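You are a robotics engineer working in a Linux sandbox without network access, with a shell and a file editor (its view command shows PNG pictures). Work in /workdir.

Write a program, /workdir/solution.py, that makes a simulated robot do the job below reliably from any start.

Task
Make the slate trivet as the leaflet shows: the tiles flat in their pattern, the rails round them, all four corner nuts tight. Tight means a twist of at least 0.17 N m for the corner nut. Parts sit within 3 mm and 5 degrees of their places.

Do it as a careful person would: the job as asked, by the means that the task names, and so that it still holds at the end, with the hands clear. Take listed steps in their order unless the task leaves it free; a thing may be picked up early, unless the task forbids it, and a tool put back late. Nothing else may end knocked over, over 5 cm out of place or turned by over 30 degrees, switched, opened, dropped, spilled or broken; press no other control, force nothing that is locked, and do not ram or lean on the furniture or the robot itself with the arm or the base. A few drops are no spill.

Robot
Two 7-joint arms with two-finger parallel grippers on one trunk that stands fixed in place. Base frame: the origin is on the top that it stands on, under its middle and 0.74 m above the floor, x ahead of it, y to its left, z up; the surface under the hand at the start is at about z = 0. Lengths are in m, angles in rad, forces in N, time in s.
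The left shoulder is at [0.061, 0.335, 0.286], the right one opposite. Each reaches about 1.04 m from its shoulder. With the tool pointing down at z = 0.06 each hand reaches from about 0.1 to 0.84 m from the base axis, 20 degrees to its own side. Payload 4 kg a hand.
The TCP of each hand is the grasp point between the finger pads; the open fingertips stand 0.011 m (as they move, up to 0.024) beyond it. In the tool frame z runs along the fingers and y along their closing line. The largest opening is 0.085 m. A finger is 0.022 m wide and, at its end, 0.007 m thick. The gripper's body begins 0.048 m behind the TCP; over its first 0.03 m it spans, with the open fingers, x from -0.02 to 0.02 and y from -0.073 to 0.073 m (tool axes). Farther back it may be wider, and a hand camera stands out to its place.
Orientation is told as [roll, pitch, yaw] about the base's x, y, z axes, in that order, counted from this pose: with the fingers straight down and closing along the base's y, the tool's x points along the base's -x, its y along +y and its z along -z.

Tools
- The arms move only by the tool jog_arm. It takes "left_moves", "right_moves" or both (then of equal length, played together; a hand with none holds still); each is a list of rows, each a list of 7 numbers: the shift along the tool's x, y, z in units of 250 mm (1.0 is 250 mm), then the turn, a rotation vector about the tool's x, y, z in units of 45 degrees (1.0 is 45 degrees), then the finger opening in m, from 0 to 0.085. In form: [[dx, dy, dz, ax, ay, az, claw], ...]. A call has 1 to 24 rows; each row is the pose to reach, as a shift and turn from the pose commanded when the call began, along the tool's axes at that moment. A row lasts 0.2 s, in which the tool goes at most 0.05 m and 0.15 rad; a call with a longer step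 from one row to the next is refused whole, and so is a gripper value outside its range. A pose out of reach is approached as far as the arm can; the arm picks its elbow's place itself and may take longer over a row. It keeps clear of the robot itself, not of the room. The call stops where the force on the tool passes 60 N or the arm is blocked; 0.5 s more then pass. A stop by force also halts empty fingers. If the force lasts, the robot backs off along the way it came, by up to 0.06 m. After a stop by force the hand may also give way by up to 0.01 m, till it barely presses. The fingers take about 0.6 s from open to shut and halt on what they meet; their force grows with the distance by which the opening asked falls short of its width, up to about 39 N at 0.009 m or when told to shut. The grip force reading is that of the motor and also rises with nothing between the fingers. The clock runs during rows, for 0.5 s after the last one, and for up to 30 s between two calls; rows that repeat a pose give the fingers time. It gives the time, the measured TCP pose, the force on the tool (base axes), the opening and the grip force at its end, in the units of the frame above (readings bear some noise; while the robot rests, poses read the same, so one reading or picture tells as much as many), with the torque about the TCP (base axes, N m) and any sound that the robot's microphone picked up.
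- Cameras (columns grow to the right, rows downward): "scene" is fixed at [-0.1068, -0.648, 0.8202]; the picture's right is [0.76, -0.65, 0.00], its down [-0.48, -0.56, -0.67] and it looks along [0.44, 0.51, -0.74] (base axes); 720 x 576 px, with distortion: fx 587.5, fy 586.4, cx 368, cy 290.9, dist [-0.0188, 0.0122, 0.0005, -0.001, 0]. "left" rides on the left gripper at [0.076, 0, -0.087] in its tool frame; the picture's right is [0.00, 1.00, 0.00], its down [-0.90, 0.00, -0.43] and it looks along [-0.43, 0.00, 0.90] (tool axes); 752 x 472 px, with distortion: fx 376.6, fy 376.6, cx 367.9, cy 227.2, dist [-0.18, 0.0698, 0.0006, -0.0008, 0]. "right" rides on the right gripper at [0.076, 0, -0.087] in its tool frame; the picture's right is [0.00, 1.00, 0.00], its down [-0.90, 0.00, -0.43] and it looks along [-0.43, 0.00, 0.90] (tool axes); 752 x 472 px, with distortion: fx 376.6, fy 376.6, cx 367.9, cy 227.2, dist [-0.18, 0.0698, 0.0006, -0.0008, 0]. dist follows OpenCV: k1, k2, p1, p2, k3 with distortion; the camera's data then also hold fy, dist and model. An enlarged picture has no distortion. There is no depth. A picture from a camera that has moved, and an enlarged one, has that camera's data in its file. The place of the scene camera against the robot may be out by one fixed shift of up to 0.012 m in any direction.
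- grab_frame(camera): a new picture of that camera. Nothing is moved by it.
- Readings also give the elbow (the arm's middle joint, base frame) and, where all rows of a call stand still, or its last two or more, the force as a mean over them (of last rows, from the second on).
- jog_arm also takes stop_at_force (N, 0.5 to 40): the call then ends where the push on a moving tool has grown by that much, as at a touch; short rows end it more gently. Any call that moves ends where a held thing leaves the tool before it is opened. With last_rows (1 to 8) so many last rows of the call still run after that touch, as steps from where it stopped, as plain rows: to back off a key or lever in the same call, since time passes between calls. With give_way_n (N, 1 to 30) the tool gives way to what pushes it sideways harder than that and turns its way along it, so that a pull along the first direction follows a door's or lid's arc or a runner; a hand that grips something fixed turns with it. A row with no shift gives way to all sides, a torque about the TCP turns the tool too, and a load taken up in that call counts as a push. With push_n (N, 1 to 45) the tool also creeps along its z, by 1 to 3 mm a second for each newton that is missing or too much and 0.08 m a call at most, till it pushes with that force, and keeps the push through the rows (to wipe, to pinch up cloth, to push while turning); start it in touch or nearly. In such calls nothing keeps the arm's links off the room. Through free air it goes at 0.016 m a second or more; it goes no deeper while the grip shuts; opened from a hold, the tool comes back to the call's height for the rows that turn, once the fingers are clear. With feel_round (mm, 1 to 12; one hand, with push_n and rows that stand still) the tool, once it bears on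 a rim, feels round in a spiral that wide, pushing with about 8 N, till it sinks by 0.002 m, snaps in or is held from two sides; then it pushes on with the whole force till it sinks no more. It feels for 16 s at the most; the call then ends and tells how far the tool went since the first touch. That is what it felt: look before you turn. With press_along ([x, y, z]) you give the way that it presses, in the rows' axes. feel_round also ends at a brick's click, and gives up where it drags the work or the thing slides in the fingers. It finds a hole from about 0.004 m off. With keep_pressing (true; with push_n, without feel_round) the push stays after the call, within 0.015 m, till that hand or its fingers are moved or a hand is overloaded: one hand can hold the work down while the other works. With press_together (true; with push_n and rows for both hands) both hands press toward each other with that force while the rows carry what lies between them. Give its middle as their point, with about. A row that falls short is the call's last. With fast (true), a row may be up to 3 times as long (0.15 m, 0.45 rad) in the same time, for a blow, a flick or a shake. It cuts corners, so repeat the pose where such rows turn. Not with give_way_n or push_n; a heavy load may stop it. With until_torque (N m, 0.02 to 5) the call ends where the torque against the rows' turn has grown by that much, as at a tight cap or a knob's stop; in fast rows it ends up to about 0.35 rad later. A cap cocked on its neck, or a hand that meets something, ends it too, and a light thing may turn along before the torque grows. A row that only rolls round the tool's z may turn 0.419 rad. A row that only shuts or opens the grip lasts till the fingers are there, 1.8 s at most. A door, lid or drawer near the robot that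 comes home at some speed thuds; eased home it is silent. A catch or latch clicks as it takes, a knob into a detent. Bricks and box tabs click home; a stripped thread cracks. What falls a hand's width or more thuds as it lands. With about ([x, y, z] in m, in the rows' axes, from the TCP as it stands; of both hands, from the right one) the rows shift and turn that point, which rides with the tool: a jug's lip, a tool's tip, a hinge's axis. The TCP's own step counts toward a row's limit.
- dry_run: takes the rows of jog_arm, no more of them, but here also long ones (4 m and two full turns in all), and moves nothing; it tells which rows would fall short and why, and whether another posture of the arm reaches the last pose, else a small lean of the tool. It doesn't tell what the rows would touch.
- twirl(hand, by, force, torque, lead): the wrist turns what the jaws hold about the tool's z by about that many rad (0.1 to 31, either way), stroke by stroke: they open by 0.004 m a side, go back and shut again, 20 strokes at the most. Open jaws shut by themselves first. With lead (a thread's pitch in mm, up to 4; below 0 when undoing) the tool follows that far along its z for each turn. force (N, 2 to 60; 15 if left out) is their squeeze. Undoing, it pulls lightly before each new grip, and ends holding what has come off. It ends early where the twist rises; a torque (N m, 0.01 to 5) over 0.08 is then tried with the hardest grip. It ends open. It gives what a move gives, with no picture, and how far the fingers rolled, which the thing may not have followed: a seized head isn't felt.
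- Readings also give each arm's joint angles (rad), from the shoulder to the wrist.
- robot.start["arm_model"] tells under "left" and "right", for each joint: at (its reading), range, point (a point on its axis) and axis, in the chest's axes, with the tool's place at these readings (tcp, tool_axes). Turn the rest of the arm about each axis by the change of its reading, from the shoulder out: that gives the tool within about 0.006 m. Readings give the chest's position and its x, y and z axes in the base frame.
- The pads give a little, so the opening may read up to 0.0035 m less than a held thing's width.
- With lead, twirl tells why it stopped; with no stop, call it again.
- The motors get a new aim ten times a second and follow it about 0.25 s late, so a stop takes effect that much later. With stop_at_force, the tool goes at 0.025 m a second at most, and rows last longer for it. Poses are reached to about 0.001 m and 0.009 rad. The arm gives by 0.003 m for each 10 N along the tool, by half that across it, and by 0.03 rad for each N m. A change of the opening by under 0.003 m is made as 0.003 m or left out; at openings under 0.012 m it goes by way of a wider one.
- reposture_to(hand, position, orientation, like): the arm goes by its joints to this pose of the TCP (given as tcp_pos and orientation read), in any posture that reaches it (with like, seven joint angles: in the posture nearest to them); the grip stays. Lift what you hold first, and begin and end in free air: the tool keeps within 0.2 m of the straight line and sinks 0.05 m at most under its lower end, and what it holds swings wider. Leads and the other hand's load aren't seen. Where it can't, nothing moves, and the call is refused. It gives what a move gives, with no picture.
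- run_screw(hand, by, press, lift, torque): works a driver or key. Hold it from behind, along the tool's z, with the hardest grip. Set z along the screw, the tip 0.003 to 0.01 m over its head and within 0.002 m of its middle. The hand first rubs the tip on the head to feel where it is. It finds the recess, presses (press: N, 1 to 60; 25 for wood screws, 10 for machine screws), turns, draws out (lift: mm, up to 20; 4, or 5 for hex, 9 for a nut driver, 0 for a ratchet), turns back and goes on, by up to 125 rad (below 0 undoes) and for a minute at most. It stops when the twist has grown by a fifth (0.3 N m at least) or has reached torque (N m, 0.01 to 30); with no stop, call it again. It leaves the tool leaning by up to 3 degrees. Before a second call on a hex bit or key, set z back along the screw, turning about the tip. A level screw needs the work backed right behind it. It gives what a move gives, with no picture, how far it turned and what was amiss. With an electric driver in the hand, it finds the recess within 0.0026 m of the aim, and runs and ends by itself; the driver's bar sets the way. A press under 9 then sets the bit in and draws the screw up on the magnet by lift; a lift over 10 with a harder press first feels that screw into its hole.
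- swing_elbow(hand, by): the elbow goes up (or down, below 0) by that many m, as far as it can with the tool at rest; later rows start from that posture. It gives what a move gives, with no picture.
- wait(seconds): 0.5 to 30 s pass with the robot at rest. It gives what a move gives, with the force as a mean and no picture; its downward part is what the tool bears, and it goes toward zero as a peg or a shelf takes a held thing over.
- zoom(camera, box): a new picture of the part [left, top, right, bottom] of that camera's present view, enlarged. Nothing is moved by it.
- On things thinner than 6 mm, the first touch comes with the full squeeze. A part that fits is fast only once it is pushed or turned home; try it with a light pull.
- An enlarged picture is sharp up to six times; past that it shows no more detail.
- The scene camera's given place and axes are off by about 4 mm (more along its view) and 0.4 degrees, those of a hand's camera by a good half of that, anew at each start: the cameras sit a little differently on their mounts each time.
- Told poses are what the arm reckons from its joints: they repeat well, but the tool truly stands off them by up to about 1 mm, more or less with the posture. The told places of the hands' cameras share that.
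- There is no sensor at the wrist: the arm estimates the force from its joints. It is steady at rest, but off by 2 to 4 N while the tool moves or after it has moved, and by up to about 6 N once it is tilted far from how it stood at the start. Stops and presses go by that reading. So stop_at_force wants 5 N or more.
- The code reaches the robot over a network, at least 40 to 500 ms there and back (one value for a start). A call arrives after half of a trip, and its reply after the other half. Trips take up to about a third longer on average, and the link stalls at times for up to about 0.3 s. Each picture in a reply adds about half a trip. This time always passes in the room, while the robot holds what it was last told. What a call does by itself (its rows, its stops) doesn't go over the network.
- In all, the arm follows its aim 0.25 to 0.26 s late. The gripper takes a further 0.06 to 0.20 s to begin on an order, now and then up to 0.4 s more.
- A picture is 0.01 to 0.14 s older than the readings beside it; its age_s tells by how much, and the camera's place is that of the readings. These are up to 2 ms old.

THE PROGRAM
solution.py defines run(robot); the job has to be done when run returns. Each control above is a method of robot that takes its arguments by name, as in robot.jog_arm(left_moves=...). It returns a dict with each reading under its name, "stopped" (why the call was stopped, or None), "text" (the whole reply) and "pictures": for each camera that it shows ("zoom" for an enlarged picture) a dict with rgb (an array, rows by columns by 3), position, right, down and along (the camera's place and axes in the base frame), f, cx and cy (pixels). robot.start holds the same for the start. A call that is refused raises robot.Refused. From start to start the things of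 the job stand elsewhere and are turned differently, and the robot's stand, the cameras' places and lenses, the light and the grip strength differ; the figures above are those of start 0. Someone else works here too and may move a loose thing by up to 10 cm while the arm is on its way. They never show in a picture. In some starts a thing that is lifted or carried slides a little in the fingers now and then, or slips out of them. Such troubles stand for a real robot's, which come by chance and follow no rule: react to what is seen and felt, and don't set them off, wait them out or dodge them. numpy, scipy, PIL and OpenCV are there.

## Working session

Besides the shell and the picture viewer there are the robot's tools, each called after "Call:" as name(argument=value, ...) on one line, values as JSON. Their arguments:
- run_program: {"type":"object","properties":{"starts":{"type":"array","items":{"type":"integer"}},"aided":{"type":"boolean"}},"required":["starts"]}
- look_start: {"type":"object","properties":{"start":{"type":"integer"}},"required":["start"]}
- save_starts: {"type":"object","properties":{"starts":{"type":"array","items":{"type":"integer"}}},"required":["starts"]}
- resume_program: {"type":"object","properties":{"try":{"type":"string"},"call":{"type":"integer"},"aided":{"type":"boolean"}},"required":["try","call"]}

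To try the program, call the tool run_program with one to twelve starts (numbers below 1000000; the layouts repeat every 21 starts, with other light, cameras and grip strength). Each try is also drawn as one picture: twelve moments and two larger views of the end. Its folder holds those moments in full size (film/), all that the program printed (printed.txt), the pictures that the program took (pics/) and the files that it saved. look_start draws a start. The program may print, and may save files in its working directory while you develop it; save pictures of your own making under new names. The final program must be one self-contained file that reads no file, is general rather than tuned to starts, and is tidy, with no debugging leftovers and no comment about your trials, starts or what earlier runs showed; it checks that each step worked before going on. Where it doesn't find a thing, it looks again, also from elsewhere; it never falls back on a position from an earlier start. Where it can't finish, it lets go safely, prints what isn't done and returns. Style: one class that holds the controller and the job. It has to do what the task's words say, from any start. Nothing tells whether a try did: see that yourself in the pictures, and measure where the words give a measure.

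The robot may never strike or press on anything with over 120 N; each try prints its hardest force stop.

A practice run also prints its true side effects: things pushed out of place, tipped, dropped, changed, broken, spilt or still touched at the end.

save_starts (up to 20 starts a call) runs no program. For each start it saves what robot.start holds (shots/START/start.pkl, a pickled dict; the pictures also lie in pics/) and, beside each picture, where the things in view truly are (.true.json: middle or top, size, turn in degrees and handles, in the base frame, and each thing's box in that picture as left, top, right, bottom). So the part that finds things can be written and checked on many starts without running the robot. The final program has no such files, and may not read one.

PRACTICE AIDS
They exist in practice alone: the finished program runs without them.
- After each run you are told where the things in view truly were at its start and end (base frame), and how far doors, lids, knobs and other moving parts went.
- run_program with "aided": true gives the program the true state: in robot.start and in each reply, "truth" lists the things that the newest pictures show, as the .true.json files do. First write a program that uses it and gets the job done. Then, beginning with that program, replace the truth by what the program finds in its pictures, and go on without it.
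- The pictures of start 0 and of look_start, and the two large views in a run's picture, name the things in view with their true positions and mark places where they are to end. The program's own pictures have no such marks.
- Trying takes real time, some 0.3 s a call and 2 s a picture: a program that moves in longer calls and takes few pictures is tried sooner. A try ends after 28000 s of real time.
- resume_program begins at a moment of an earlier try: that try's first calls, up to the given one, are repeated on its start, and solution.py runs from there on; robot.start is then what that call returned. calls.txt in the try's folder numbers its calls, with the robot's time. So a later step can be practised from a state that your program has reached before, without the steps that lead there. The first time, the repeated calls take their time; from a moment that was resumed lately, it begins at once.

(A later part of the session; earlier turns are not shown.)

View /workdir/tmp/a.png

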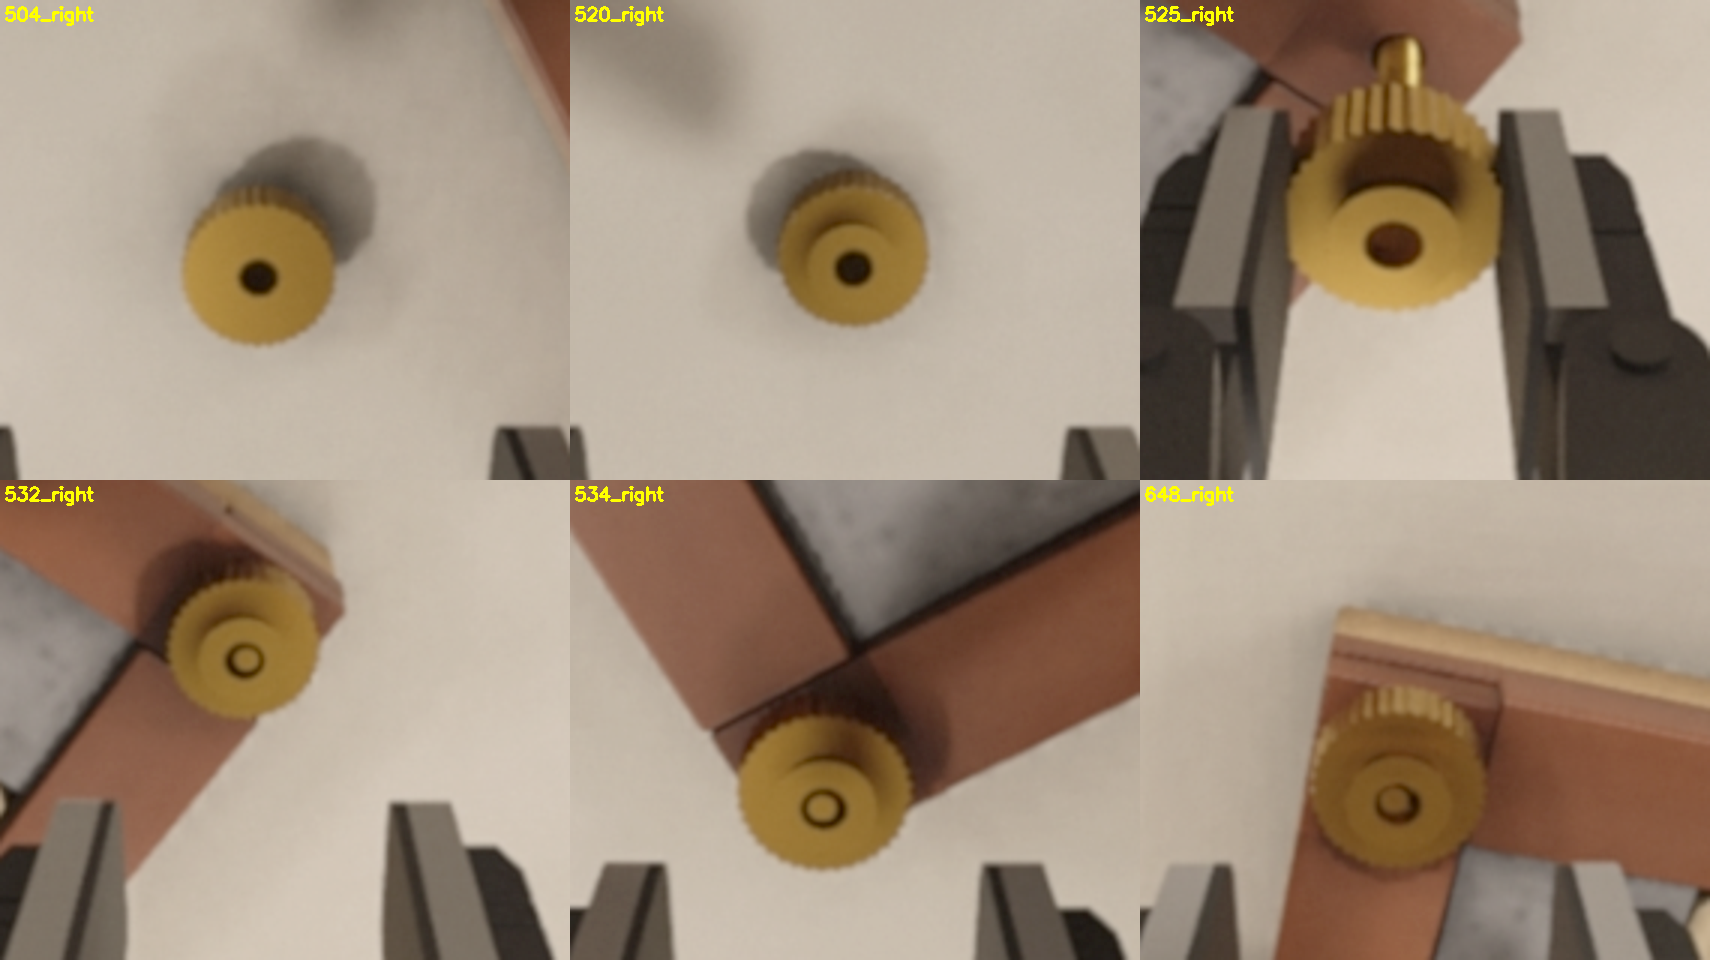

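```bash
cd /workdir && wc -l src/*.py && cat build.sh && cat src/a_head.py
```

```text
   367 src/a_head.py
   212 src/b_vision.py
   231 src/c_find.py
   197 src/d_arm.py
  1124 src/e_job.py
  2131 total
#!/bin/bash
# usage: build.sh [extra dev file]
cd /workdir
python - "$@" <<'P'
import glob,sys
parts=[open(f).read().rstrip('\n') for f in sorted(glob.glob('src/[a-e]_*.py'))]+[open(f).read().rstrip('\n') for f in sys.argv[1:]]
open('solution.py','w').write('\n\n\n'.join(parts)+'\n')
P
python -c "import ast;ast.parse(open('solution.py').read())" && wc -l solution.py
"""Assemble the slate trivet of the leaflet with two arms and their hand cameras."""
import itertools
from contextlib import suppress
from types import SimpleNamespace as Item

import cv2
import numpy as np
from scipy import ndimage
from scipy.linalg import eigvalsh
from scipy.optimize import least_squares, linprog
from scipy.spatial import Delaunay
from scipy.spatial.distance import cdist
from scipy.spatial.transform import Rotation

HANDS = ("left", "right")
TURN = 2 * np.pi

# The kit (m). Board axes: x along its length, origin in the middle of its top.
BOARD_LENGTH, BOARD_WIDTH, BOARD_HEIGHT, SLAB_HEIGHT = 0.276, 0.192, 0.020, 0.0163
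FIELD_X, FIELD_Y = 0.112, 0.070
STUD_X, STUD_Y, STUD_HEIGHT, STUD_RADIUS = 0.125, 0.083, 0.029, 0.003
TILE_HEIGHT, TILE_INSET = 0.012, 0.0007
RAIL_WIDTH, RAIL_HEIGHT, LAP_LENGTH, HOLE_RADIUS = 0.026, 0.016, 0.0265, 0.0037
NUT_RADIUS, NUT_HEIGHT, NUT_COLLAR, THREAD_LENGTH, THREAD_PITCH = 0.0127, 0.014, 0.004, 0.006, 0.001
BEVEL = 0.00015
PAGE_WIDTH, PAGE_HEIGHT, PAGE_LEAN, STAND_DEPTH = 0.420, 0.306, 0.51, 0.2
SHELF_DEPTH, SHELF_HEIGHT = 0.185, 0.63
PAGE_DRAWINGS = list(itertools.product((-0.134, 0, 0.134), (0.046, 0.131, 0.218)))

# The robot (m, rad).
WIDE_OPEN, DRAG_OPENING, PUSH_OPENING, FINGER_HALF, HAND_LENGTH = 0.085, 0.014, 0.03, 0.011, 0.310
ROW_SHIFT, ROW_TURN, MOST_ROWS = 0.04, 0.13, 24
ROW_UNITS = np.repeat([0.25, np.pi / 4], 3)
TOOL_DOWN = np.diag([-1.0, 1.0, -1.0, 1.0])
TRAVEL_HEIGHT = 0.062


# ---------------------------------------------------------------- poses

def pose(x=0.0, y=0.0, z=0.0, yaw=0.0):
    c, s = np.cos(yaw), np.sin(yaw)
    return np.array([[c, -s, 0, x], [s, c, 0, y], [0, 0, 1, z], [0, 0, 0, 1.0]])


def screw(six):
    """The pose with this shift and rotation vector."""
    out = np.eye(4)
    out[:3, :3] = Rotation.from_rotvec(six[3:]).as_matrix()
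    out[:3, 3] = six[:3]
    return out


def unscrew(frame):
    return np.r_[frame[:3, 3], Rotation.from_matrix(frame[:3, :3]).as_rotvec()]


def inverse(frame):
    out = np.eye(4)
    out[:3, :3] = frame[:3, :3].T
    out[:3, 3] = -frame[:3, :3].T @ frame[:3, 3]
    return out


def carry(frame, points):
    return np.asarray(points) @ frame[:3, :3].T + frame[:3, 3]


def heading(frame):
    return np.arctan2(frame[1, 0], frame[0, 0])


def wrap(angle, period=TURN):
    return (angle + period / 2) % period - period / 2


def unit(vectors):
    return vectors / np.maximum(np.linalg.norm(vectors, axis=-1, keepdims=True), 1e-12)


def levelled(frame, z=None):
    return pose(frame[0, 3], frame[1, 3], frame[2, 3] if z is None else z, heading(frame))


def raised(frame, by):
    return pose(z=by) @ frame


def askew(frame):
    return frame[2, 2] < np.cos(0.06)


def tilted(angle):
    """A tool that points down, tipped about its closing line toward its camera's side."""
    return TOOL_DOWN @ screw([0, 0, 0, 0, angle, 0])


# ---------------------------------------------------------------- shapes

EDGE, LINE, RIM = range(3)
UP, DOWN = np.array([0, 0, 1.0]), np.array([0, 0, -1.0])


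def rectangle(x0, x1, y0, y1):
    return np.array([[x0, y0], [x1, y0], [x1, y1], [x0, y1]], float)


def circle(x, y, radius, corners):
    angles = np.arange(corners) * TURN / corners
    return np.c_[x + radius * np.cos(angles), y + radius * np.sin(angles)]


def prism(outline, bottom, top):
    """A convex solid over a counter-clockwise outline, with its bounding planes."""
    along = unit(np.roll(outline, -1, 0) - outline)
    outward = np.c_[along[:, 1], -along[:, 0], np.zeros(len(along))]
    normals = np.vstack([outward, [0, 0, 1], [0, 0, -1]])
    offsets = np.r_[(outward[:, :2] * outline).sum(1), top, -bottom]
    corners = np.vstack([np.c_[outline, np.full(len(outline), z)] for z in (bottom, top)])
    return Item(outline=outline, bottom=bottom, top=top, normals=normals, offsets=offsets, corners=corners)


def placed(solid, frame):
    normals = solid.normals @ frame[:3, :3].T
    return Item(normals=normals, offsets=solid.offsets + normals @ frame[:3, 3], corners=carry(frame, solid.corners))


def outside(solid, points):
    """How far points are outside a convex solid at least (below 0 inside)."""
    return (points @ solid.normals.T - solid.offsets).max(-1)


def hides(solid, points, eye, grow=0.0):
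    """Which lines of sight from the points to the eye pass through the solid."""
    near = points @ solid.normals.T - solid.offsets - grow
    far = solid.normals @ eye - solid.offsets - grow
    crossing = near / np.where(np.abs(near - far) < 1e-12, 1e-12, near - far)
    enter = np.where((near > 0) & (far <= 0), crossing, 0).max(1)
    leave = np.where((near <= 0) & (far > 0), crossing, 1).min(1)
    return (enter < leave) & ~((near > 0) & (far > 0)).any(1)


def gaps(solids, others, shifts=np.zeros((1, 3))):
    """The least gap between solids and others for each shift (below 0 if they overlap); headroom counts fourfold."""
    least, reach = np.full(len(shifts), 0.05), np.abs(shifts).max() * 1.5 + 0.05
    for solid, other in itertools.product(solids, others):
        normals = np.vstack([other.normals, -solid.normals])
        normals = normals * np.where(np.abs(normals[:, 2:]) > 0.99, 4, 1)
        apart = (solid.corners @ normals.T).min(0) - (other.corners @ normals.T).max(0)
        if apart.max() < reach:
            least = np.minimum(least, (apart + shifts @ normals.T).max(1))
    return least


def free_ways(solid, others, shifts):
    """Along which shifts a solid slides without running into others."""
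    free = np.ones(len(shifts), bool)
    for other in others:
        allowed = min(0.0, gaps([solid], [other])[0]) - 0.0002
        for share in (0.03, 0.1, 0.2, 0.35, 0.5, 0.65, 0.8, 1.0):
            free &= gaps([solid], [other], share * shifts) > allowed
    return free


def level_grid(reach, step):
    steps = np.arange(-round(reach / step), round(reach / step) + 1) * step
    return np.dstack(np.meshgrid(steps, steps, [0.0])).reshape(-1, 3)


def strokes(a, b, spacing, face, other, role, trim=0.0012):
    """Short pieces of the edge a-b between two faces: middle, direction, half length, normals, role."""
    a, b = np.array([a, b], float) - BEVEL * (face + other) * (role == EDGE)
    length = np.linalg.norm(b - a)
    trim = min(trim, 0.15 * length)
    count = max(1, int(round((length - 2 * trim) / spacing)))
    half = (length - 2 * trim) / count / 2
    along = (b - a) / length
    return [np.r_[a + along * (trim + (2 * k + 1) * half), along, half, face, other, role] for k in range(count)]


def shape(solids, spacing, extra=(), uprights=True, plain=False):
    """Solids together with the pieces of their edges that lie on the outside; a plain shape has one even colour."""
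    rows = []
    for solid in solids:
        count = len(solid.outline)
        own = []
        for k in range(count):
            a, b, side = solid.outline[k], solid.outline[(k + 1) % count], solid.normals[k]
            own += strokes([*a, solid.top], [*b, solid.top], spacing, UP, side, EDGE)
            own += strokes([*a, solid.bottom], [*b, solid.bottom], spacing, DOWN, side, EDGE)
            if uprights:
                own += strokes([*b, solid.bottom], [*b, solid.top], 0.02, solid.normals[(k + 1) % count], side, EDGE)
        rows += [row for row in own if all(outside(other, row[:3]) > 2 * BEVEL for other in solids if other is not solid)]
    widest = max(solids, key=lambda solid: np.ptp(solid.outline[:, 0]))
    return Item(solids=solids, edges=np.array(rows + list(extra)), outline=widest.outline, top=solids[-1].top,
                body=prism(widest.outline, solids[0].bottom, solids[-1].top), plain=plain)


def joined(pieces):
    """One model out of several, each given with its pose."""
    edges, solids = [], []
    for model, frame in pieces:
        rows = model.edges.copy()
        rows[:, :3] = carry(frame, rows[:, :3])
        for first in (3, 7, 10):
            rows[:, first:first + 3] = rows[:, first:first + 3] @ frame[:3, :3].T
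        edges.append(rows)
        solids += [placed(solid, frame) for solid in model.solids]
    return Item(edges=np.vstack(edges), solids=solids, plain=False)


def rim(x, y, z, radius):
    ring = circle(x, y, radius / np.cos(np.pi / 12), 12)
    return [row for a, b in zip(ring, np.roll(ring, -1, 0)) for row in strokes([*a, z], [*b, z], 1, UP, UP, RIM, 0.0003)]


def rail_shape(length, lap_on_top):
    half, side, middle = length / 2, RAIL_WIDTH / 2, length / 2 - LAP_LENGTH
    low, high = (0, RAIL_HEIGHT / 2), (RAIL_HEIGHT / 2, RAIL_HEIGHT)
    whole, inner = rectangle(-half, half, -side, side), rectangle(-middle, middle, -side, side)
    solids = [prism(inner if lap_on_top else whole, *low), prism(whole if lap_on_top else inner, *high)]
    top = RAIL_HEIGHT if lap_on_top else RAIL_HEIGHT / 2
    return shape(solids, 0.007, rim(half - side, 0, top, HOLE_RADIUS) + rim(side - half, 0, top, HOLE_RADIUS))


def board_shape():
    a, h = FIELD_Y, FIELD_Y / 2
    lines = [((a, 0), (h, h)), ((h, h), (0, a)), ((0, a), (-h, h)), ((-h, h), (-a, 0)), ((0, 0), (h, h)),
             ((0, 0), (-h, h)), ((a, 0), (a, a)), ((a, 0), (a, -a)), ((a, 0), (FIELD_X, 0))]
    marks = [row for sign in (1, -1) for p, q in np.array(lines) * sign
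             for row in strokes([*p, 0], [*q, 0], 0.007, UP, UP, LINE, 0.004)]
    slab = prism(rectangle(-BOARD_LENGTH / 2, BOARD_LENGTH / 2, -BOARD_WIDTH / 2, BOARD_WIDTH / 2), -SLAB_HEIGHT, 0)
    return shape([slab], 0.010, marks)


def page_shape():
    xs, ys = np.linspace(-0.201, 0.201, 4), np.linspace(0.007, 0.2735, 4)
    lines = [((x, ys[0]), (x, ys[-1])) for x in xs] + [((xs[0], y), (xs[-1], y)) for y in ys]
    rows = [row for p, q in lines for row in strokes([*p, 0], [*q, 0], 0.02, UP, UP, LINE)]
    return Item(edges=np.array(rows), solids=[], plain=False)


SQUARE_HALF = FIELD_Y / np.sqrt(8) - TILE_INSET
END_HALF_X, END_HALF_Y = (FIELD_X - FIELD_Y) / 2 - TILE_INSET, FIELD_Y / 2 - TILE_INSET
CORNER_LEG, CORNER_CLIP = FIELD_Y - TILE_INSET * (2 + np.sqrt(2)), 0.004
CORNER_MIDDLE = CORNER_LEG / 3
CORNER_OUTLINE = np.array([[CORNER_CLIP, 0], [CORNER_LEG - CORNER_CLIP, 0], [CORNER_LEG - CORNER_CLIP, CORNER_CLIP],
                           [CORNER_CLIP, CORNER_LEG - CORNER_CLIP], [0, CORNER_LEG - CORNER_CLIP],
                           [0, CORNER_CLIP]]) - CORNER_MIDDLE
SQUARE, END, CORNER = (shape([prism(outline, 0, TILE_HEIGHT)], 0.006, plain=True) for outline in (
    rectangle(-SQUARE_HALF, SQUARE_HALF, -SQUARE_HALF, SQUARE_HALF),
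    rectangle(-END_HALF_X, END_HALF_X, -END_HALF_Y, END_HALF_Y), CORNER_OUTLINE))
NUT = shape([prism(circle(0, 0, NUT_RADIUS, 24), NUT_COLLAR, NUT_HEIGHT)], 1, rim(0, 0, NUT_HEIGHT, 0.0034), uprights=False)
BOARD, PAGE = board_shape(), page_shape()
STUDS = [prism(circle(x, y, STUD_RADIUS, 8), 0, STUD_HEIGHT) for x in (STUD_X, -STUD_X) for y in (STUD_Y, -STUD_Y)]
PAGE_MOUNTING = screw([0, 0, 0.003, np.pi / 2 - PAGE_LEAN, 0, 0])
PAGE_TOP = PAGE_HEIGHT * PAGE_MOUNTING[1:3, 1]
LEAFLET = placed(prism(np.array([[0, 0], [STAND_DEPTH, 0], PAGE_TOP + (0.004, 0), PAGE_TOP]),
                       -PAGE_WIDTH / 2, PAGE_WIDTH / 2), np.eye(4)[[2, 0, 1, 3]])
WALL = prism(rectangle(-3, 3, 0, 1), -1, 3)


def kind(model, period, width, grips, tips=0.002, tilt=0.5, release=0.0005, touches=((0, 0),)):
    """A kind of part.

    period: the turn after which it looks the same (0 for a round one); width: the opening that holds it;
    grips: x, y and yaw of the fingers on it; tips: their height over its bottom; tilt: how far the tool may lean
    when it lays the part; release: how high over its seat it is let go; touches: where fingertips can drag it.
    """
    return Item(shape=model, period=period, width=width, grips=grips, tips=tips, tilt=tilt, release=release,
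                touches=touches)


# A rail is held so that the camera looks down on the hole at one end.
CORNER_GRIP = (CORNER_LEG + CORNER_CLIP) / 4 - CORNER_MIDDLE
SQUARE_KIND = kind(SQUARE, np.pi / 2, 2 * SQUARE_HALF, [(0, 0, 0)])
END_KIND = kind(END, np.pi, 2 * END_HALF_X, [(0, 0, np.pi / 2)])
KINDS = {
    "long rail": kind(rail_shape(BOARD_LENGTH, False), np.pi, RAIL_WIDTH, [(-0.06, 0, 0)], 0.005, 0.25, 0.002,
                      [(0, 0), (0.09, 0), (-0.09, 0)]),
    "short rail": kind(rail_shape(BOARD_WIDTH, True), np.pi, RAIL_WIDTH, [(-0.01, 0, 0)], 0.008, 0.0, 0.0055,
                       [(0, 0), (0.06, 0), (-0.06, 0)]),
    "orange tile": SQUARE_KIND,
    "green tile": SQUARE_KIND,
    "beige tile": kind(CORNER, TURN, (CORNER_LEG - CORNER_CLIP) / np.sqrt(2),
                       [(CORNER_GRIP, CORNER_GRIP, yaw) for yaw in (0.75 * np.pi, -0.25 * np.pi)],
                       touches=[(-0.0025, -0.0025)]),
    "grey tile": END_KIND,
    "black tile": END_KIND,
    "nut": kind(NUT, 0.0, 0.024, [(0, 0, 0)], tilt=0.0, release=THREAD_LENGTH),
}


def leaflet_steps():
    """The leaflet's steps in their order, each with the seats of its parts in board axes.

    A seat keeps where its part was laid, how often that was seen to since, and how often laying it has failed.
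    """
    corner, half = FIELD_Y - TILE_INSET - CORNER_MIDDLE, FIELD_Y / 2
    # End tiles keep clear of the short rails, and the first of a pair goes against the long rail to leave room.
    end, snug = (FIELD_X + FIELD_Y) / 2 - 0.0005, half + 0.001
    steps = [[("long rail", pose(0, STUD_Y))],
             [("orange tile", pose(0, half, 0, np.pi / 4))],
             [("green tile", pose(half, 0, 0, np.pi / 4))],
             [("beige tile", pose(corner, corner, 0, np.pi)), ("beige tile", pose(corner, -corner, 0, np.pi / 2))],
             [("black tile", pose(end, snug))],
             [("grey tile", pose(end, -half))],
             [("short rail", pose(STUD_X, 0, 0, np.pi / 2))],
             [("nut", pose(STUD_X, y, RAIL_HEIGHT)) for y in (STUD_Y, -STUD_Y)]]
    return [[Item(name=name, frame=pose(yaw=turn) @ frame, laid=None, done=False, rounds=0, failures=0)
             for turn in (0, np.pi) for name, frame in step] for step in steps]


def loose_part(name, frame):
    """A part that lies about, how far away it was last seen from, and how often it has been slid or reached for."""
    return Item(name=name, frame=frame, distance=np.inf, slides=0, reaches=0, pressed=False)


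def body(name, frame):
    return placed(KINDS[name].shape.body, frame)


def resting(name, frame, solids, margin):
    """How a part at this place comes to rest on the table and on solids; its underside counts wider by the margin."""
    underside = KINDS[name].shape.solids[0]
    points = level_grid(np.abs(underside.outline).max() + 0.004, 0.002)
    points = points[outside(prism(underside.outline, -1, 1), points) < margin]
    feet, heights = carry(levelled(frame, 0), points), np.zeros(len(points))
    for solid in solids:
        upward = solid.normals[:, 2] > 0.1
        tops = ((solid.offsets[upward] - feet @ solid.normals[upward].T) / solid.normals[upward, 2]).min(1)
        heights = np.maximum(heights, tops * (outside(solid, feet + np.outer(tops, UP)) < 1e-6))
    along, across, z = linprog(UP, -points - UP, -heights, bounds=(None, None)).x
    return levelled(frame, z) @ screw([0, 0, 0, np.arctan(across), -np.arctan(along), 0])


def nearest_turn(name, frame, reference):
    """Of a part's poses that look the same, the one that is turned most like the reference."""
    period, turn = KINDS[name].period, heading(inverse(frame) @ reference)
    return frame @ pose(yaw=turn - wrap(turn, period) if period else turn)


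def ways_to_hold(name, most_tilt):
    """Tool poses in a part's axes: one row for each way to hold it, with all its turns that look the same."""
    sort = KINDS[name]
    turns = np.arange(0, TURN - 0.01, sort.period or TURN / 10)
    return np.array([[pose(yaw=turn) @ pose(x, y, sort.tips, yaw)
                      @ pose(-FINGER_HALF * np.sin(tilt), 0, FINGER_HALF * abs(np.sin(tilt)))
                      @ tilted(tilt) @ pose(z=-tip_length(sort.width)) for turn in turns]
                     for x, y, yaw in sort.grips for tilt in (0, 0.25, -0.25, 0.5, -0.5, 0.8, -0.8)
                     if abs(tilt) <= most_tilt])


def tip_length(opening):
    """How far the fingertips stand beyond the TCP: they swing on links."""
    return 0.0243 - 0.0574 * (1 - np.sqrt(1 - (opening / 0.1148 - 0.1) ** 2))


def finger_solids(tool, opening):
    """Pad and holder of each finger."""
    tip, solids = tip_length(opening), []
    for sign in (1, -1):
        for half, inner, outer, front in ((FINGER_HALF, 0, 0.007, tip), (0.0072, 0.007, 0.0132, tip - 0.006)):
            y0, y1 = sorted((sign * (opening / 2 + inner), sign * (opening / 2 + outer)))
            solids.append(placed(prism(rectangle(-half, half, y0, y1), tip - 0.038, front), tool))
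    return solids
```

```bash
cd /workdir && sed -n 1,400p src/e_job.py
```

```text
# ---------------------------------------------------------------- the controller and the job

LOOK_HEIGHT, SURVEY_HEIGHT, PRESS_DEPTH = 0.07, 0.28, 0.0016
SNUG_TORQUE, FIRM_TORQUE = 0.19, 0.27
TABLE = prism(rectangle(-3, 3, -3, 3), -1, 0)
CELLS = np.dstack(np.meshgrid(np.arange(-0.06, 1.2, 0.03), np.arange(-0.9, 0.9, 0.03), [0.0])).reshape(-1, 3)


class TrivetMaker:
    """Finds the kit on the table and puts it together in the leaflet's order.

    Whatever goes wrong on the way raises RuntimeError; the job then takes stock and goes on from what it sees.
    """

    def __init__(self, robot):
        self.robot, self.readings = robot, dict(robot.start)
        self.arms = [make_arm(hand, robot.start) for hand in HANDS]
        self.shoulders = np.array([arm.shoulder for arm in self.arms])
        self.stand = stand_balls(self.shoulders)
        self.steps = leaflet_steps()
        self.seats = [seat for step in self.steps for seat in step]
        self.board = self.leaflet = self.wall = self.odds = self.active = self.lost = None
        self.board_in_doubt = self.inspected = False
        self.furniture, self.loose, self.phantoms, self.table_points = [], [], [], list(self.shoulders[:, :2])
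        self.dice = np.random.default_rng(0)

    def say(self, text):
        print(f"{self.readings['clock']:7.1f} s  {text}")

    # ------------------------------------------------------------ controls

    def call(self, control, **arguments):
        reply = getattr(self.robot, control)(**arguments)
        self.readings.update(reply)
        return reply

    def read(self, arm, name):
        return np.array(self.readings[f"{arm.hand}_{name}"], float)

    def tool(self, arm):
        return tool_pose(self.readings, arm.hand)

    def station(self, arm):
        station, wrist = stations_of(arm, self.tool(arm)), arm.sign * self.read(arm, "joint angles")[6]
        station[ROLL] = wrist + wrap(station[ROLL] - wrist)
        return station

    def other(self, arm):
        return self.arms[arm is self.arms[0]]

    def reckon(self, arm):
        """Keep track of the pose last commanded, from which rows count; the tool stands within a small step of it."""
        error = unscrew(inverse(arm.aim) @ self.tool(arm))
        arm.aim = arm.aim @ screw(error * np.where(np.abs(error) > np.repeat([0.001, 0.009], 3), 1, 0.25))

    def jog(self, arm, rows, **options):
        """Play rows of shifts, turns and openings; tells whether the hand stopped at a touch."""
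        moves = np.round(np.array(rows) / [*ROW_UNITS, 1], 6).tolist()
        stopped = self.call("jog_arm", **{f"{arm.hand}_moves": moves}, **options)["stopped"]
        arm.aim = arm.aim @ screw(rows[-1][:6])
        self.reckon(arm)
        self.feel_load(arm)
        if stopped and not options:
            arm.mishaps.append(self.station(arm))
            raise RuntimeError(f"the {arm.hand} hand was stopped: {stopped}")
        return bool(stopped)

    def feel_load(self, arm):
        if arm.load and self.read(arm, "opening") < KINDS[arm.load.name].width - 0.006:
            self.lost = Item(name=arm.load.name, frame=self.tool(arm) @ inverse(arm.load.grip))
            arm.load = None
            raise RuntimeError(f"the {self.lost.name} slipped out of the {arm.hand} hand")

    def play(self, arm, path, **options):
        """Go through tool poses; tells whether the hand stopped at a touch."""
        for first in range(0, len(path), MOST_ROWS):
            back, poses = inverse(arm.aim), path[first:first + MOST_ROWS]
            if self.jog(arm, [[*unscrew(back @ frame), arm.claw] for frame in poses], **options):
                return True
            if np.abs(shortfall(self.tool(arm), poses[-1]) / np.repeat([0.012, 0.04], 3)).max() > 1:
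                arm.mishaps.append(stations_of(arm, poses[-1]))
                raise RuntimeError(f"the {arm.hand} hand fell short of its aim")
        return False

    def line(self, start, goal, step=ROW_SHIFT):
        change = unscrew(inverse(start) @ goal)
        count = 1 + int(max(np.linalg.norm(change[:3]) / step, np.linalg.norm(change[3:]) / ROW_TURN))
        return [start @ screw(change * k / count) for k in range(1, count + 1)]

    def move(self, arm, goal):
        self.play(arm, self.line(arm.aim, goal))

    def lift(self, arm, by):
        self.move(arm, raised(arm.aim, by))

    def lower(self, arm, height, force=8, line=UP):
        """Go down a line slowly till the TCP is at this height; tells whether something was touched on the way."""
        goal = pose(*line * (height - arm.aim[2, 3]) / line[2]) @ arm.aim
        return self.play(arm, self.line(arm.aim, goal, 0.005), stop_at_force=force)

    def settle(self, arm, goal, within, points):
        """Go to a pose near by, so exactly that these points in tool axes are over their places.

        The arm moves in small steps, so it comes at the pose anew till that is so.
        """
        def miss():
            return np.hypot(*(carry(self.tool(arm), points) - carry(goal, points))[:, :2].T).max()

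        self.move(arm, goal)
        for allowed in within + np.linspace(0, 0.0003, 7):
            if allowed - 0.0007 < miss() < allowed + 0.0005:
                self.snap(arm)
            if miss() < allowed:
                break
            side = self.dice.uniform(0, TURN)
            self.play(arm, [pose(0.003 * np.cos(side), 0.003 * np.sin(side), 0.002) @ goal @ pose(yaw=0.03), goal])

    def set_claw(self, arm, opening):
        arm.claw = min(WIDE_OPEN, float(opening))
        self.jog(arm, [[0, 0, 0, 0, 0, 0, arm.claw]])

    # ------------------------------------------------------------ getting about

    def cover(self, arm):
        """Balls that cover the hand and what it holds, in tool axes."""
        hand = hand_balls(min(WIDE_OPEN, max(arm.claw, self.read(arm, "opening"))))
        return np.vstack([hand, load_balls(arm.load.name, arm.load.grip)]) if arm.load else hand

    def balls(self, arm):
        return arm_balls(arm, self.read(arm, "joint angles"), self.cover(arm))

    def clearance(self, balls, others=None):
        """How far each set of balls stays from the furniture, the stand and other balls."""
        room = [outside(solid, balls[..., :3]) - balls[..., 3] for solid in self.furniture]
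        room += [ball_gaps(balls, self.stand) - 0.008]
        room += [] if others is None else [ball_gaps(balls, others) - 0.02]
        return np.min(room, 0).min(-1)

    def effort(self, arm, tools, opening):
        """How awkward each of a stack of tool poses is for an arm; infinite where it can't take the pose."""
        flat = tools.reshape(-1, 4, 4)
        stations, costs = stations_of(arm, flat), np.full(len(flat), np.inf)
        near = (np.abs(stations[:, REACH] - 0.45) < 0.28) & (np.abs(stations[:, ROLL]) < 3.0)
        if near.any():
            stations = stations[near]
            angles = postures(arm, stations)
            balls = arm_balls(arm, angles, hand_balls(min(opening, WIDE_OPEN)))
            room, bulk = self.clearance(balls), balls[:, balls[0, :, 3] > 0.015]
            studs = np.c_[carry(self.board, [stud.corners[8:].mean(0) for stud in STUDS]), np.zeros(4)]
            good = reaches(arm, angles, flat[near], 0.025) & (room > 0.005)
            good &= (lowest(bulk) > 0.018) & (ball_gaps(bulk, studs).min(-1) > 0.003)
            rise = (TRAVEL_HEIGHT - lowest(balls)).clip(0)[:, None, None] * (0, 0, 1, 0)
            good &= ball_gaps(np.hstack([balls + rise / 2, balls + rise]), self.stand).min(-1) > 0.007
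            excess = np.c_[0.04 - room, np.hypot(*stations[:, OUTWARD:].T), np.abs(stations[:, ROLL]) - 2.2,
                           np.abs(angles[:, 0]) - 1.8, 0.8 - angles[:, 3], angles[:, 3] - 2.3, 0.2 - angles[:, 5]]
            cost = excess.clip(0) @ (200, 10, 4, 12, 6, 12, 4)
            for mishap in arm.mishaps:
                cost += 8 * (way_length(mishap, stations) < 0.4)
            costs[near] = np.where(good, cost, np.inf)
        return costs.reshape(tools.shape[:-2])

    def approach_cost(self, arm, tools):
        return way_length(self.station(arm), stations_of(arm, tools)) + 5 * (arm is not self.active)

    def route(self, arm, end, others=None):
        """Tool poses that lead to a station clear of everything, and the balls that they sweep; None if there are none."""
        local, start, angles = self.cover(arm), self.station(arm), self.read(arm, "joint angles")
        lifted = np.array([start, end])
        for station, tool in zip(lifted, tools_at(arm, lifted)):
            station[HEIGHT] += max(0, TRAVEL_HEIGHT - (carry(tool, local[:, :3])[:, 2] - local[:, 3]).min())
        for attempt in range(120):
            mix = np.sort(self.dice.uniform(-0.3, 1.3, (2, 6)), 0).clip(0, 1) if attempt > 3 else np.outer((0.2, 0.8), np.ones(6))
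            vias = lifted[0] + mix * (lifted[1] - lifted[0])
            vias[:, HEIGHT] += (0, 0.04, 0.1, 0.2)[attempt % 4]
            vias += self.dice.normal(size=(2, 6)) * (0.3, 0.1, 0, 0.6, 0.15, 0.15) * min(1, max(0, attempt - 3) / 30)
            corners = [start, lifted[0], *(vias if attempt else []), lifted[1], end]
            legs = [leg(arm, a, b) for a, b in zip(corners, corners[1:])]
            path = tools_at(arm, np.vstack([start, *legs]))
            joints = follow(arm, angles, path)
            balls = arm_balls(arm, joints, local)
            room, up, down = self.clearance(balls, others), len(legs[0]), len(path) - len(legs[-1])
            if (reaches(arm, joints, path, -0.01)[1:].all() and lowest(balls[up:down]).min() > TRAVEL_HEIGHT - 0.006
                    and room[down - 1:].min() > -0.004 and room[up:down].min() > min(0.025, room[up], room[down - 1]) - 0.003):
                return Item(path=path[1:], balls=balls)
        return None

    def travel(self, arm, goal, opening=None):
        """Take a hand to a tool pose anywhere, with the other arm out of its way."""
        self.active, arm.claw = arm, arm.claw if opening is None else min(WIDE_OPEN, opening)
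        if not arm.load:
            self.straighten(arm)
        route = self.route(arm, stations_of(arm, goal))
        if route is None or not self.make_way(self.other(arm), route.balls.reshape(-1, 4)):
            arm.mishaps.append(stations_of(arm, goal))
            raise RuntimeError(f"the {arm.hand} hand has no clear way")
        self.play(arm, route.path)

    def make_way(self, arm, swept):
        """Park an idle arm clear of the balls that the other will sweep; tells whether it is clear."""
        if ball_gaps(self.balls(arm), swept).min() > 0.05:
            return True
        self.straighten(arm)
        here, gap = self.station(arm), ball_gaps(self.balls(arm), swept).min()
        parks = self.dice.uniform((-1.6, 0.27, 0.15, -2.2, 0, 0), (1.6, 0.5, 0.42, 2.2, 0, 0), (300, 6))
        parks[::2, ROLL] = np.clip(here[ROLL], -2, 2)
        balls = arm_balls(arm, postures(arm, parks), self.cover(arm))
        room, over_board = (np.array([ball_gaps(park, others).min() for park in balls])
                            for others in (swept, np.c_[self.board[None, :3, 3], 0.2]))
        cost = self.effort(arm, tools_at(arm, parks), WIDE_OPEN) + way_length(here, parks)
        cost += 60 * (0.2 - room).clip(0) + 20 * (0.2 - over_board).clip(0) + np.where(room > max(0.025, gap), 0, np.inf)
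        for index in np.argsort(cost)[:min(5, np.isfinite(cost).sum())]:
            route = self.route(arm, parks[index], self.balls(self.other(arm)))
            if route:
                self.play(arm, route.path)
                return True
        return gap > 0.025

    def straighten(self, arm, allowed=0.55):
        """Bring an arm back to its elbow-up posture if it has strayed from that."""
        if np.abs(postures(arm, self.station(arm)[None])[0] - self.read(arm, "joint angles")).max() < allowed:
            return
        if self.station(arm)[HEIGHT] < 0.13:
            self.lift(arm, 0.14 - self.station(arm)[HEIGHT])
        here, angles = self.station(arm), self.read(arm, "joint angles")
        ends = here + self.dice.normal(size=(150, 6)) * (0.3, 0.08, 0.05, 0.3, 0, 0)
        ends = ends.clip((-1.5, 0.3, 0.16, -2.6, 0, 0), (1.5, 0.62, 0.38, 2.6, 0, 0))
        goals = postures(arm, ends)
        balls = arm_balls(arm, np.linspace(angles, goals, 20), self.cover(arm))
        room = self.clearance(balls, self.balls(self.other(arm)))
        good = (room.min(0) > np.minimum(0.02, room[0] - 0.003)) & (lowest(balls).min(0) > TRAVEL_HEIGHT)
        cost = np.abs(goals - angles).max(1) + 30 * (0.06 - room.min(0)).clip(0) + np.where(good, 0, np.inf)
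        cost += self.effort(arm, tools_at(arm, ends), WIDE_OPEN) / 5
        if np.isfinite(cost.min()):
            position, orientation = told_pose(tools_at(arm, ends[cost.argmin()]))
            self.call("reposture_to", hand=arm.hand, position=position, orientation=orientation,
                      like=goals[cost.argmin()].tolist())
            self.reckon(arm)

    # ------------------------------------------------------------ looking

    def view_of(self, picture, arm=None):
        """A picture of an arm's camera, or of the scene camera, with what the robot itself hides marked."""
        view = make_view(picture)
        view.told, view.trust = view.frame, 1.0 if arm else 0.15
        block_balls(view, np.vstack([self.balls(other) for other in self.arms if other is not arm]))
        if arm:
            view.frame = camera_and_tool(arm, view.told)[0]
            block_fingers(view, self.tool(arm), min(WIDE_OPEN, self.read(arm, "opening")))
        view.tint = table_tint(view)
        if arm:
            arm.tint = view.tint if arm.tint is None else arm.tint
            view.tint[1:] = arm.tint[1:]
        return view

    def snap(self, arm):
        """Take a picture with a hand's camera, and sharpen the readings of that hand's pose by the camera's."""
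        picture = self.call("grab_frame", camera=arm.hand)["pictures"][arm.hand]
        told = make_camera(picture).frame
        compare_camera(arm, self.tool(arm), told)
        self.readings.update(zip((f"{arm.hand}_tcp_pos", f"{arm.hand}_orientation"), told_pose(camera_and_tool(arm, told)[1])))
        return picture

    def look(self, arm):
        return self.view_of(self.snap(arm), arm)

    def laid_parts(self):
        return [seat for seat in self.seats if seat.laid is not None]

    def assembly(self):
        """The board with all that has been laid on it, as one model."""
        model = joined([(BOARD, np.eye(4))] + [(KINDS[seat.name].shape, seat.laid) for seat in self.laid_parts()])
        model.solids += STUDS
        return model

    def things(self, but=None):
        """The name and solid of everything on the table but one loose part."""
        return ([("board", placed(BOARD.body, self.board))]
                + [(seat.name, body(seat.name, self.board @ seat.laid)) for seat in self.laid_parts()]
                + [(part.name, body(part.name, part.frame)) for part in self.loose if part is not but])

    def clutter(self, but=None):
        return [solid for _, solid in self.things(but)] + [placed(stud, self.board) for stud in STUDS]

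    def free_seats(self, name):
        return [seat for seat in self.seats if seat.name == name and seat.laid is None]

    def on_board(self, part):
        return outside(prism(BOARD.outline, -1, 1), carry(inverse(self.board), part.frame[:3, 3])) < 0

    def wanted(self, name):
        """How many parts of a kind must be lying about."""
        return len(self.free_seats(name)) - sum(arm.load.name == name for arm in self.arms if arm.load)

    def known(self, name):
        return [part for part in self.loose if part.name == name]

    def forget(self, *parts):
        self.loose = [other for other in self.loose if not any(other is part for part in parts)]

    def dismiss(self, part):
        """A part can't be felt where it seemed to lie: it has to be looked for elsewhere."""
        self.forget(part)
        self.lost = part
        self.phantoms.append(part.frame[:3, 3])

    def locate_board(self, view, blockers=(), guesses=None):
        """Measure the board anew; what lies on it goes along."""
        model, snug, results = self.assembly(), (0.0015, 0.0015, 0.001, 0.003, 0.003, 0.008), []
        blockers = [*blockers, placed(LEAFLET, self.leaflet)]
        for guess in guesses or [levelled(self.board, BOARD_HEIGHT)]:
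            results.append(fit(view, model, guess, snug, blockers))
            if results[-1].share < 0.6:
                rough = fit(view, model, guess, (0.008, 0.008, 0, 0, 0, 0.05), blockers)
                results.append(fit(view, model, rough.frame, snug, blockers))
        best = max(results, key=lambda result: result.share * (result.seen > 30))
        self.board_in_doubt = best.share < 0.55 or best.seen <= 30
        if self.board_in_doubt:
            raise RuntimeError("the board isn't where it was")
        for part in filter(self.on_board, self.loose):
            part.frame = best.frame @ inverse(self.board) @ part.frame
        self.board = best.frame

    def match(self, view, part, guess, reach):
        """Fit a part near a guess; the merit is 0 if it isn't there."""
        sort, loose = KINDS[part.name], float(askew(guess))
        lever = np.abs(sort.shape.outline).max() if sort.period else np.inf
        slack = (reach * (2 if part.name.endswith("rail") else 1), reach, 0.0015 * loose, 0.05 * loose,
                 0.002 / lever * loose, 0.6 * reach / lever)
        result = fit(view, sort.shape, guess, slack, self.clutter(part))
        hue = hue_fit(view, part.name, result.frame)
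        least = np.interp(hue, (0.4, 0.8), (0.93, 0.55) if sort.shape.plain else (0.8, 0.62))
        result.merit = result.support * (0.4 + 0.6 * hue) * (1 - 15 * reach) * (result.whole > 0.2 and result.share > least)
        return result

    def rests(self, part, frame):
        """The ways in which a part may have come to rest at about this place."""
        solids = [solid for _, solid in self.things(part)]
        narrow, wide = (resting(part.name, frame, solids, margin) for margin in (-0.003, 0.002))
        return [narrow] if np.allclose(narrow, wide, atol=0.002) else [narrow, wide]

    def spot(self, view, part, guesses=()):
        """Measure a part where it is thought to lie; tells whether it is there."""
        guesses = [rest for guess in (part.frame, *guesses) for rest in [guess] + (self.rests(part, guess) if askew(guess) else [])]
        best = max((self.match(view, part, guess, reach) for guess in guesses for reach in (0.0015, 0.005)),
                   key=lambda result: result.merit)
        if best.merit:
            part.frame, part.distance = best.frame, np.linalg.norm(best.frame[:3, 3] - view.frame[:3, 3])
        return best.merit > 0

    def find_stray(self, view, name, middle, radius):
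        """Look for a part that has come to lie on the board or on other parts, flat or askew."""
        part, sort, things = loose_part(name, None), KINDS[name], self.things()
        guesses = [self.board @ raised(seat.frame, rise) for seat in self.free_seats(name) for rise in (0, sort.release)
                   if not sort.shape.plain]
        for level in (0.004, BOARD_HEIGHT + 0.002, BOARD_HEIGHT + 0.014):
            for place in stray_places(view, name, level, middle, radius, things):
                for rest in self.rests(part, place):
                    if abs(rest[2, 3] - level) < 0.012:
                        guesses += self.rests(part, self.match(view, part, rest, 0.006).frame)
        best = 0.22 if sort.shape.plain else 0.32
        for result in [self.match(view, part, guess, 0.002) for guess in guesses if guess[2, 2] > 0.87]:
            merit = result.merit * result.whole * (0.75 if askew(result.frame) else 1)
            if (merit > best and gaps([body(name, result.frame)], [solid for _, solid in things])[0] < 0.01
                    and not any(apart(result, other) < 0.015 for other in self.known(name))
                    and not any(np.linalg.norm(result.frame[:3, 3] - place) < 0.004 for place in self.phantoms)):
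                best, part.frame = merit, result.frame
        if part.frame is not None:
            self.loose.append(part)

    def notice(self, view, middle, radius):
        """Note the parts that a picture shows lying on the table round a point."""
        view = Item(**{**vars(view), "blocked": view.blocked.copy()})
        block_balls(view, self.stand)
        block_out(view, placed(LEAFLET, self.leaflet).corners, 2)
        block_out(view, carry(self.board, prism(BOARD.outline, -0.012, 0).corners))
        found = find_parts(view, [name for name in KINDS if self.wanted(name)], middle, radius)
        found = [part for part in found if outside(placed(WALL, self.wall), part.frame[:3, 3]) > 0 and not self.on_board(part)]
        for part in found:
            part.distance = np.linalg.norm(part.frame[:3, 3] - view.frame[:3, 3])
            same = next((old for old in self.known(part.name) if apart(old, part) < 0.015), None)
            if same is None:
                # A stretch of a long rail looks like a short one.
                if any(overlap(old, part) and self.match(view, old, old.frame, 0.0015).merit
                       for old in self.known("long rail") if part.name != old.name):
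                    continue
                self.forget(*[old for old in self.loose if overlap(old, part)])
                unseen = [old for old in self.known(part.name) if all(apart(old, new) > 0.015 for new in found)]
                if unseen and len(self.known(part.name)) >= self.wanted(part.name):
                    self.forget(min(unseen, key=lambda old: apart(old, part)))
                self.loose.append(part)
            elif part.distance < same.distance or apart(same, part) > 0.003:
                same.frame, same.distance = nearest_turn(part.name, part.frame, same.frame), part.distance
                self.table_points.append(part.frame[:2, 3])

    def lookouts(self, height):
        """Poses from which a hand can survey the table, each with the cells that it would see."""
        stances = [(reach, roll, 0) for reach in (0.3, 0.43, 0.56, 0.68) for roll in (-2.3, -1.2, 0, 1.2, 2.3)] + [(0.66, 0, 0.5)]
        stations = np.array([(bearing, reach, height, roll, lean, 0) for bearing in np.arange(-1.6, 1.7, 0.32)
                             for reach, roll, lean in stances])
        out = []
```

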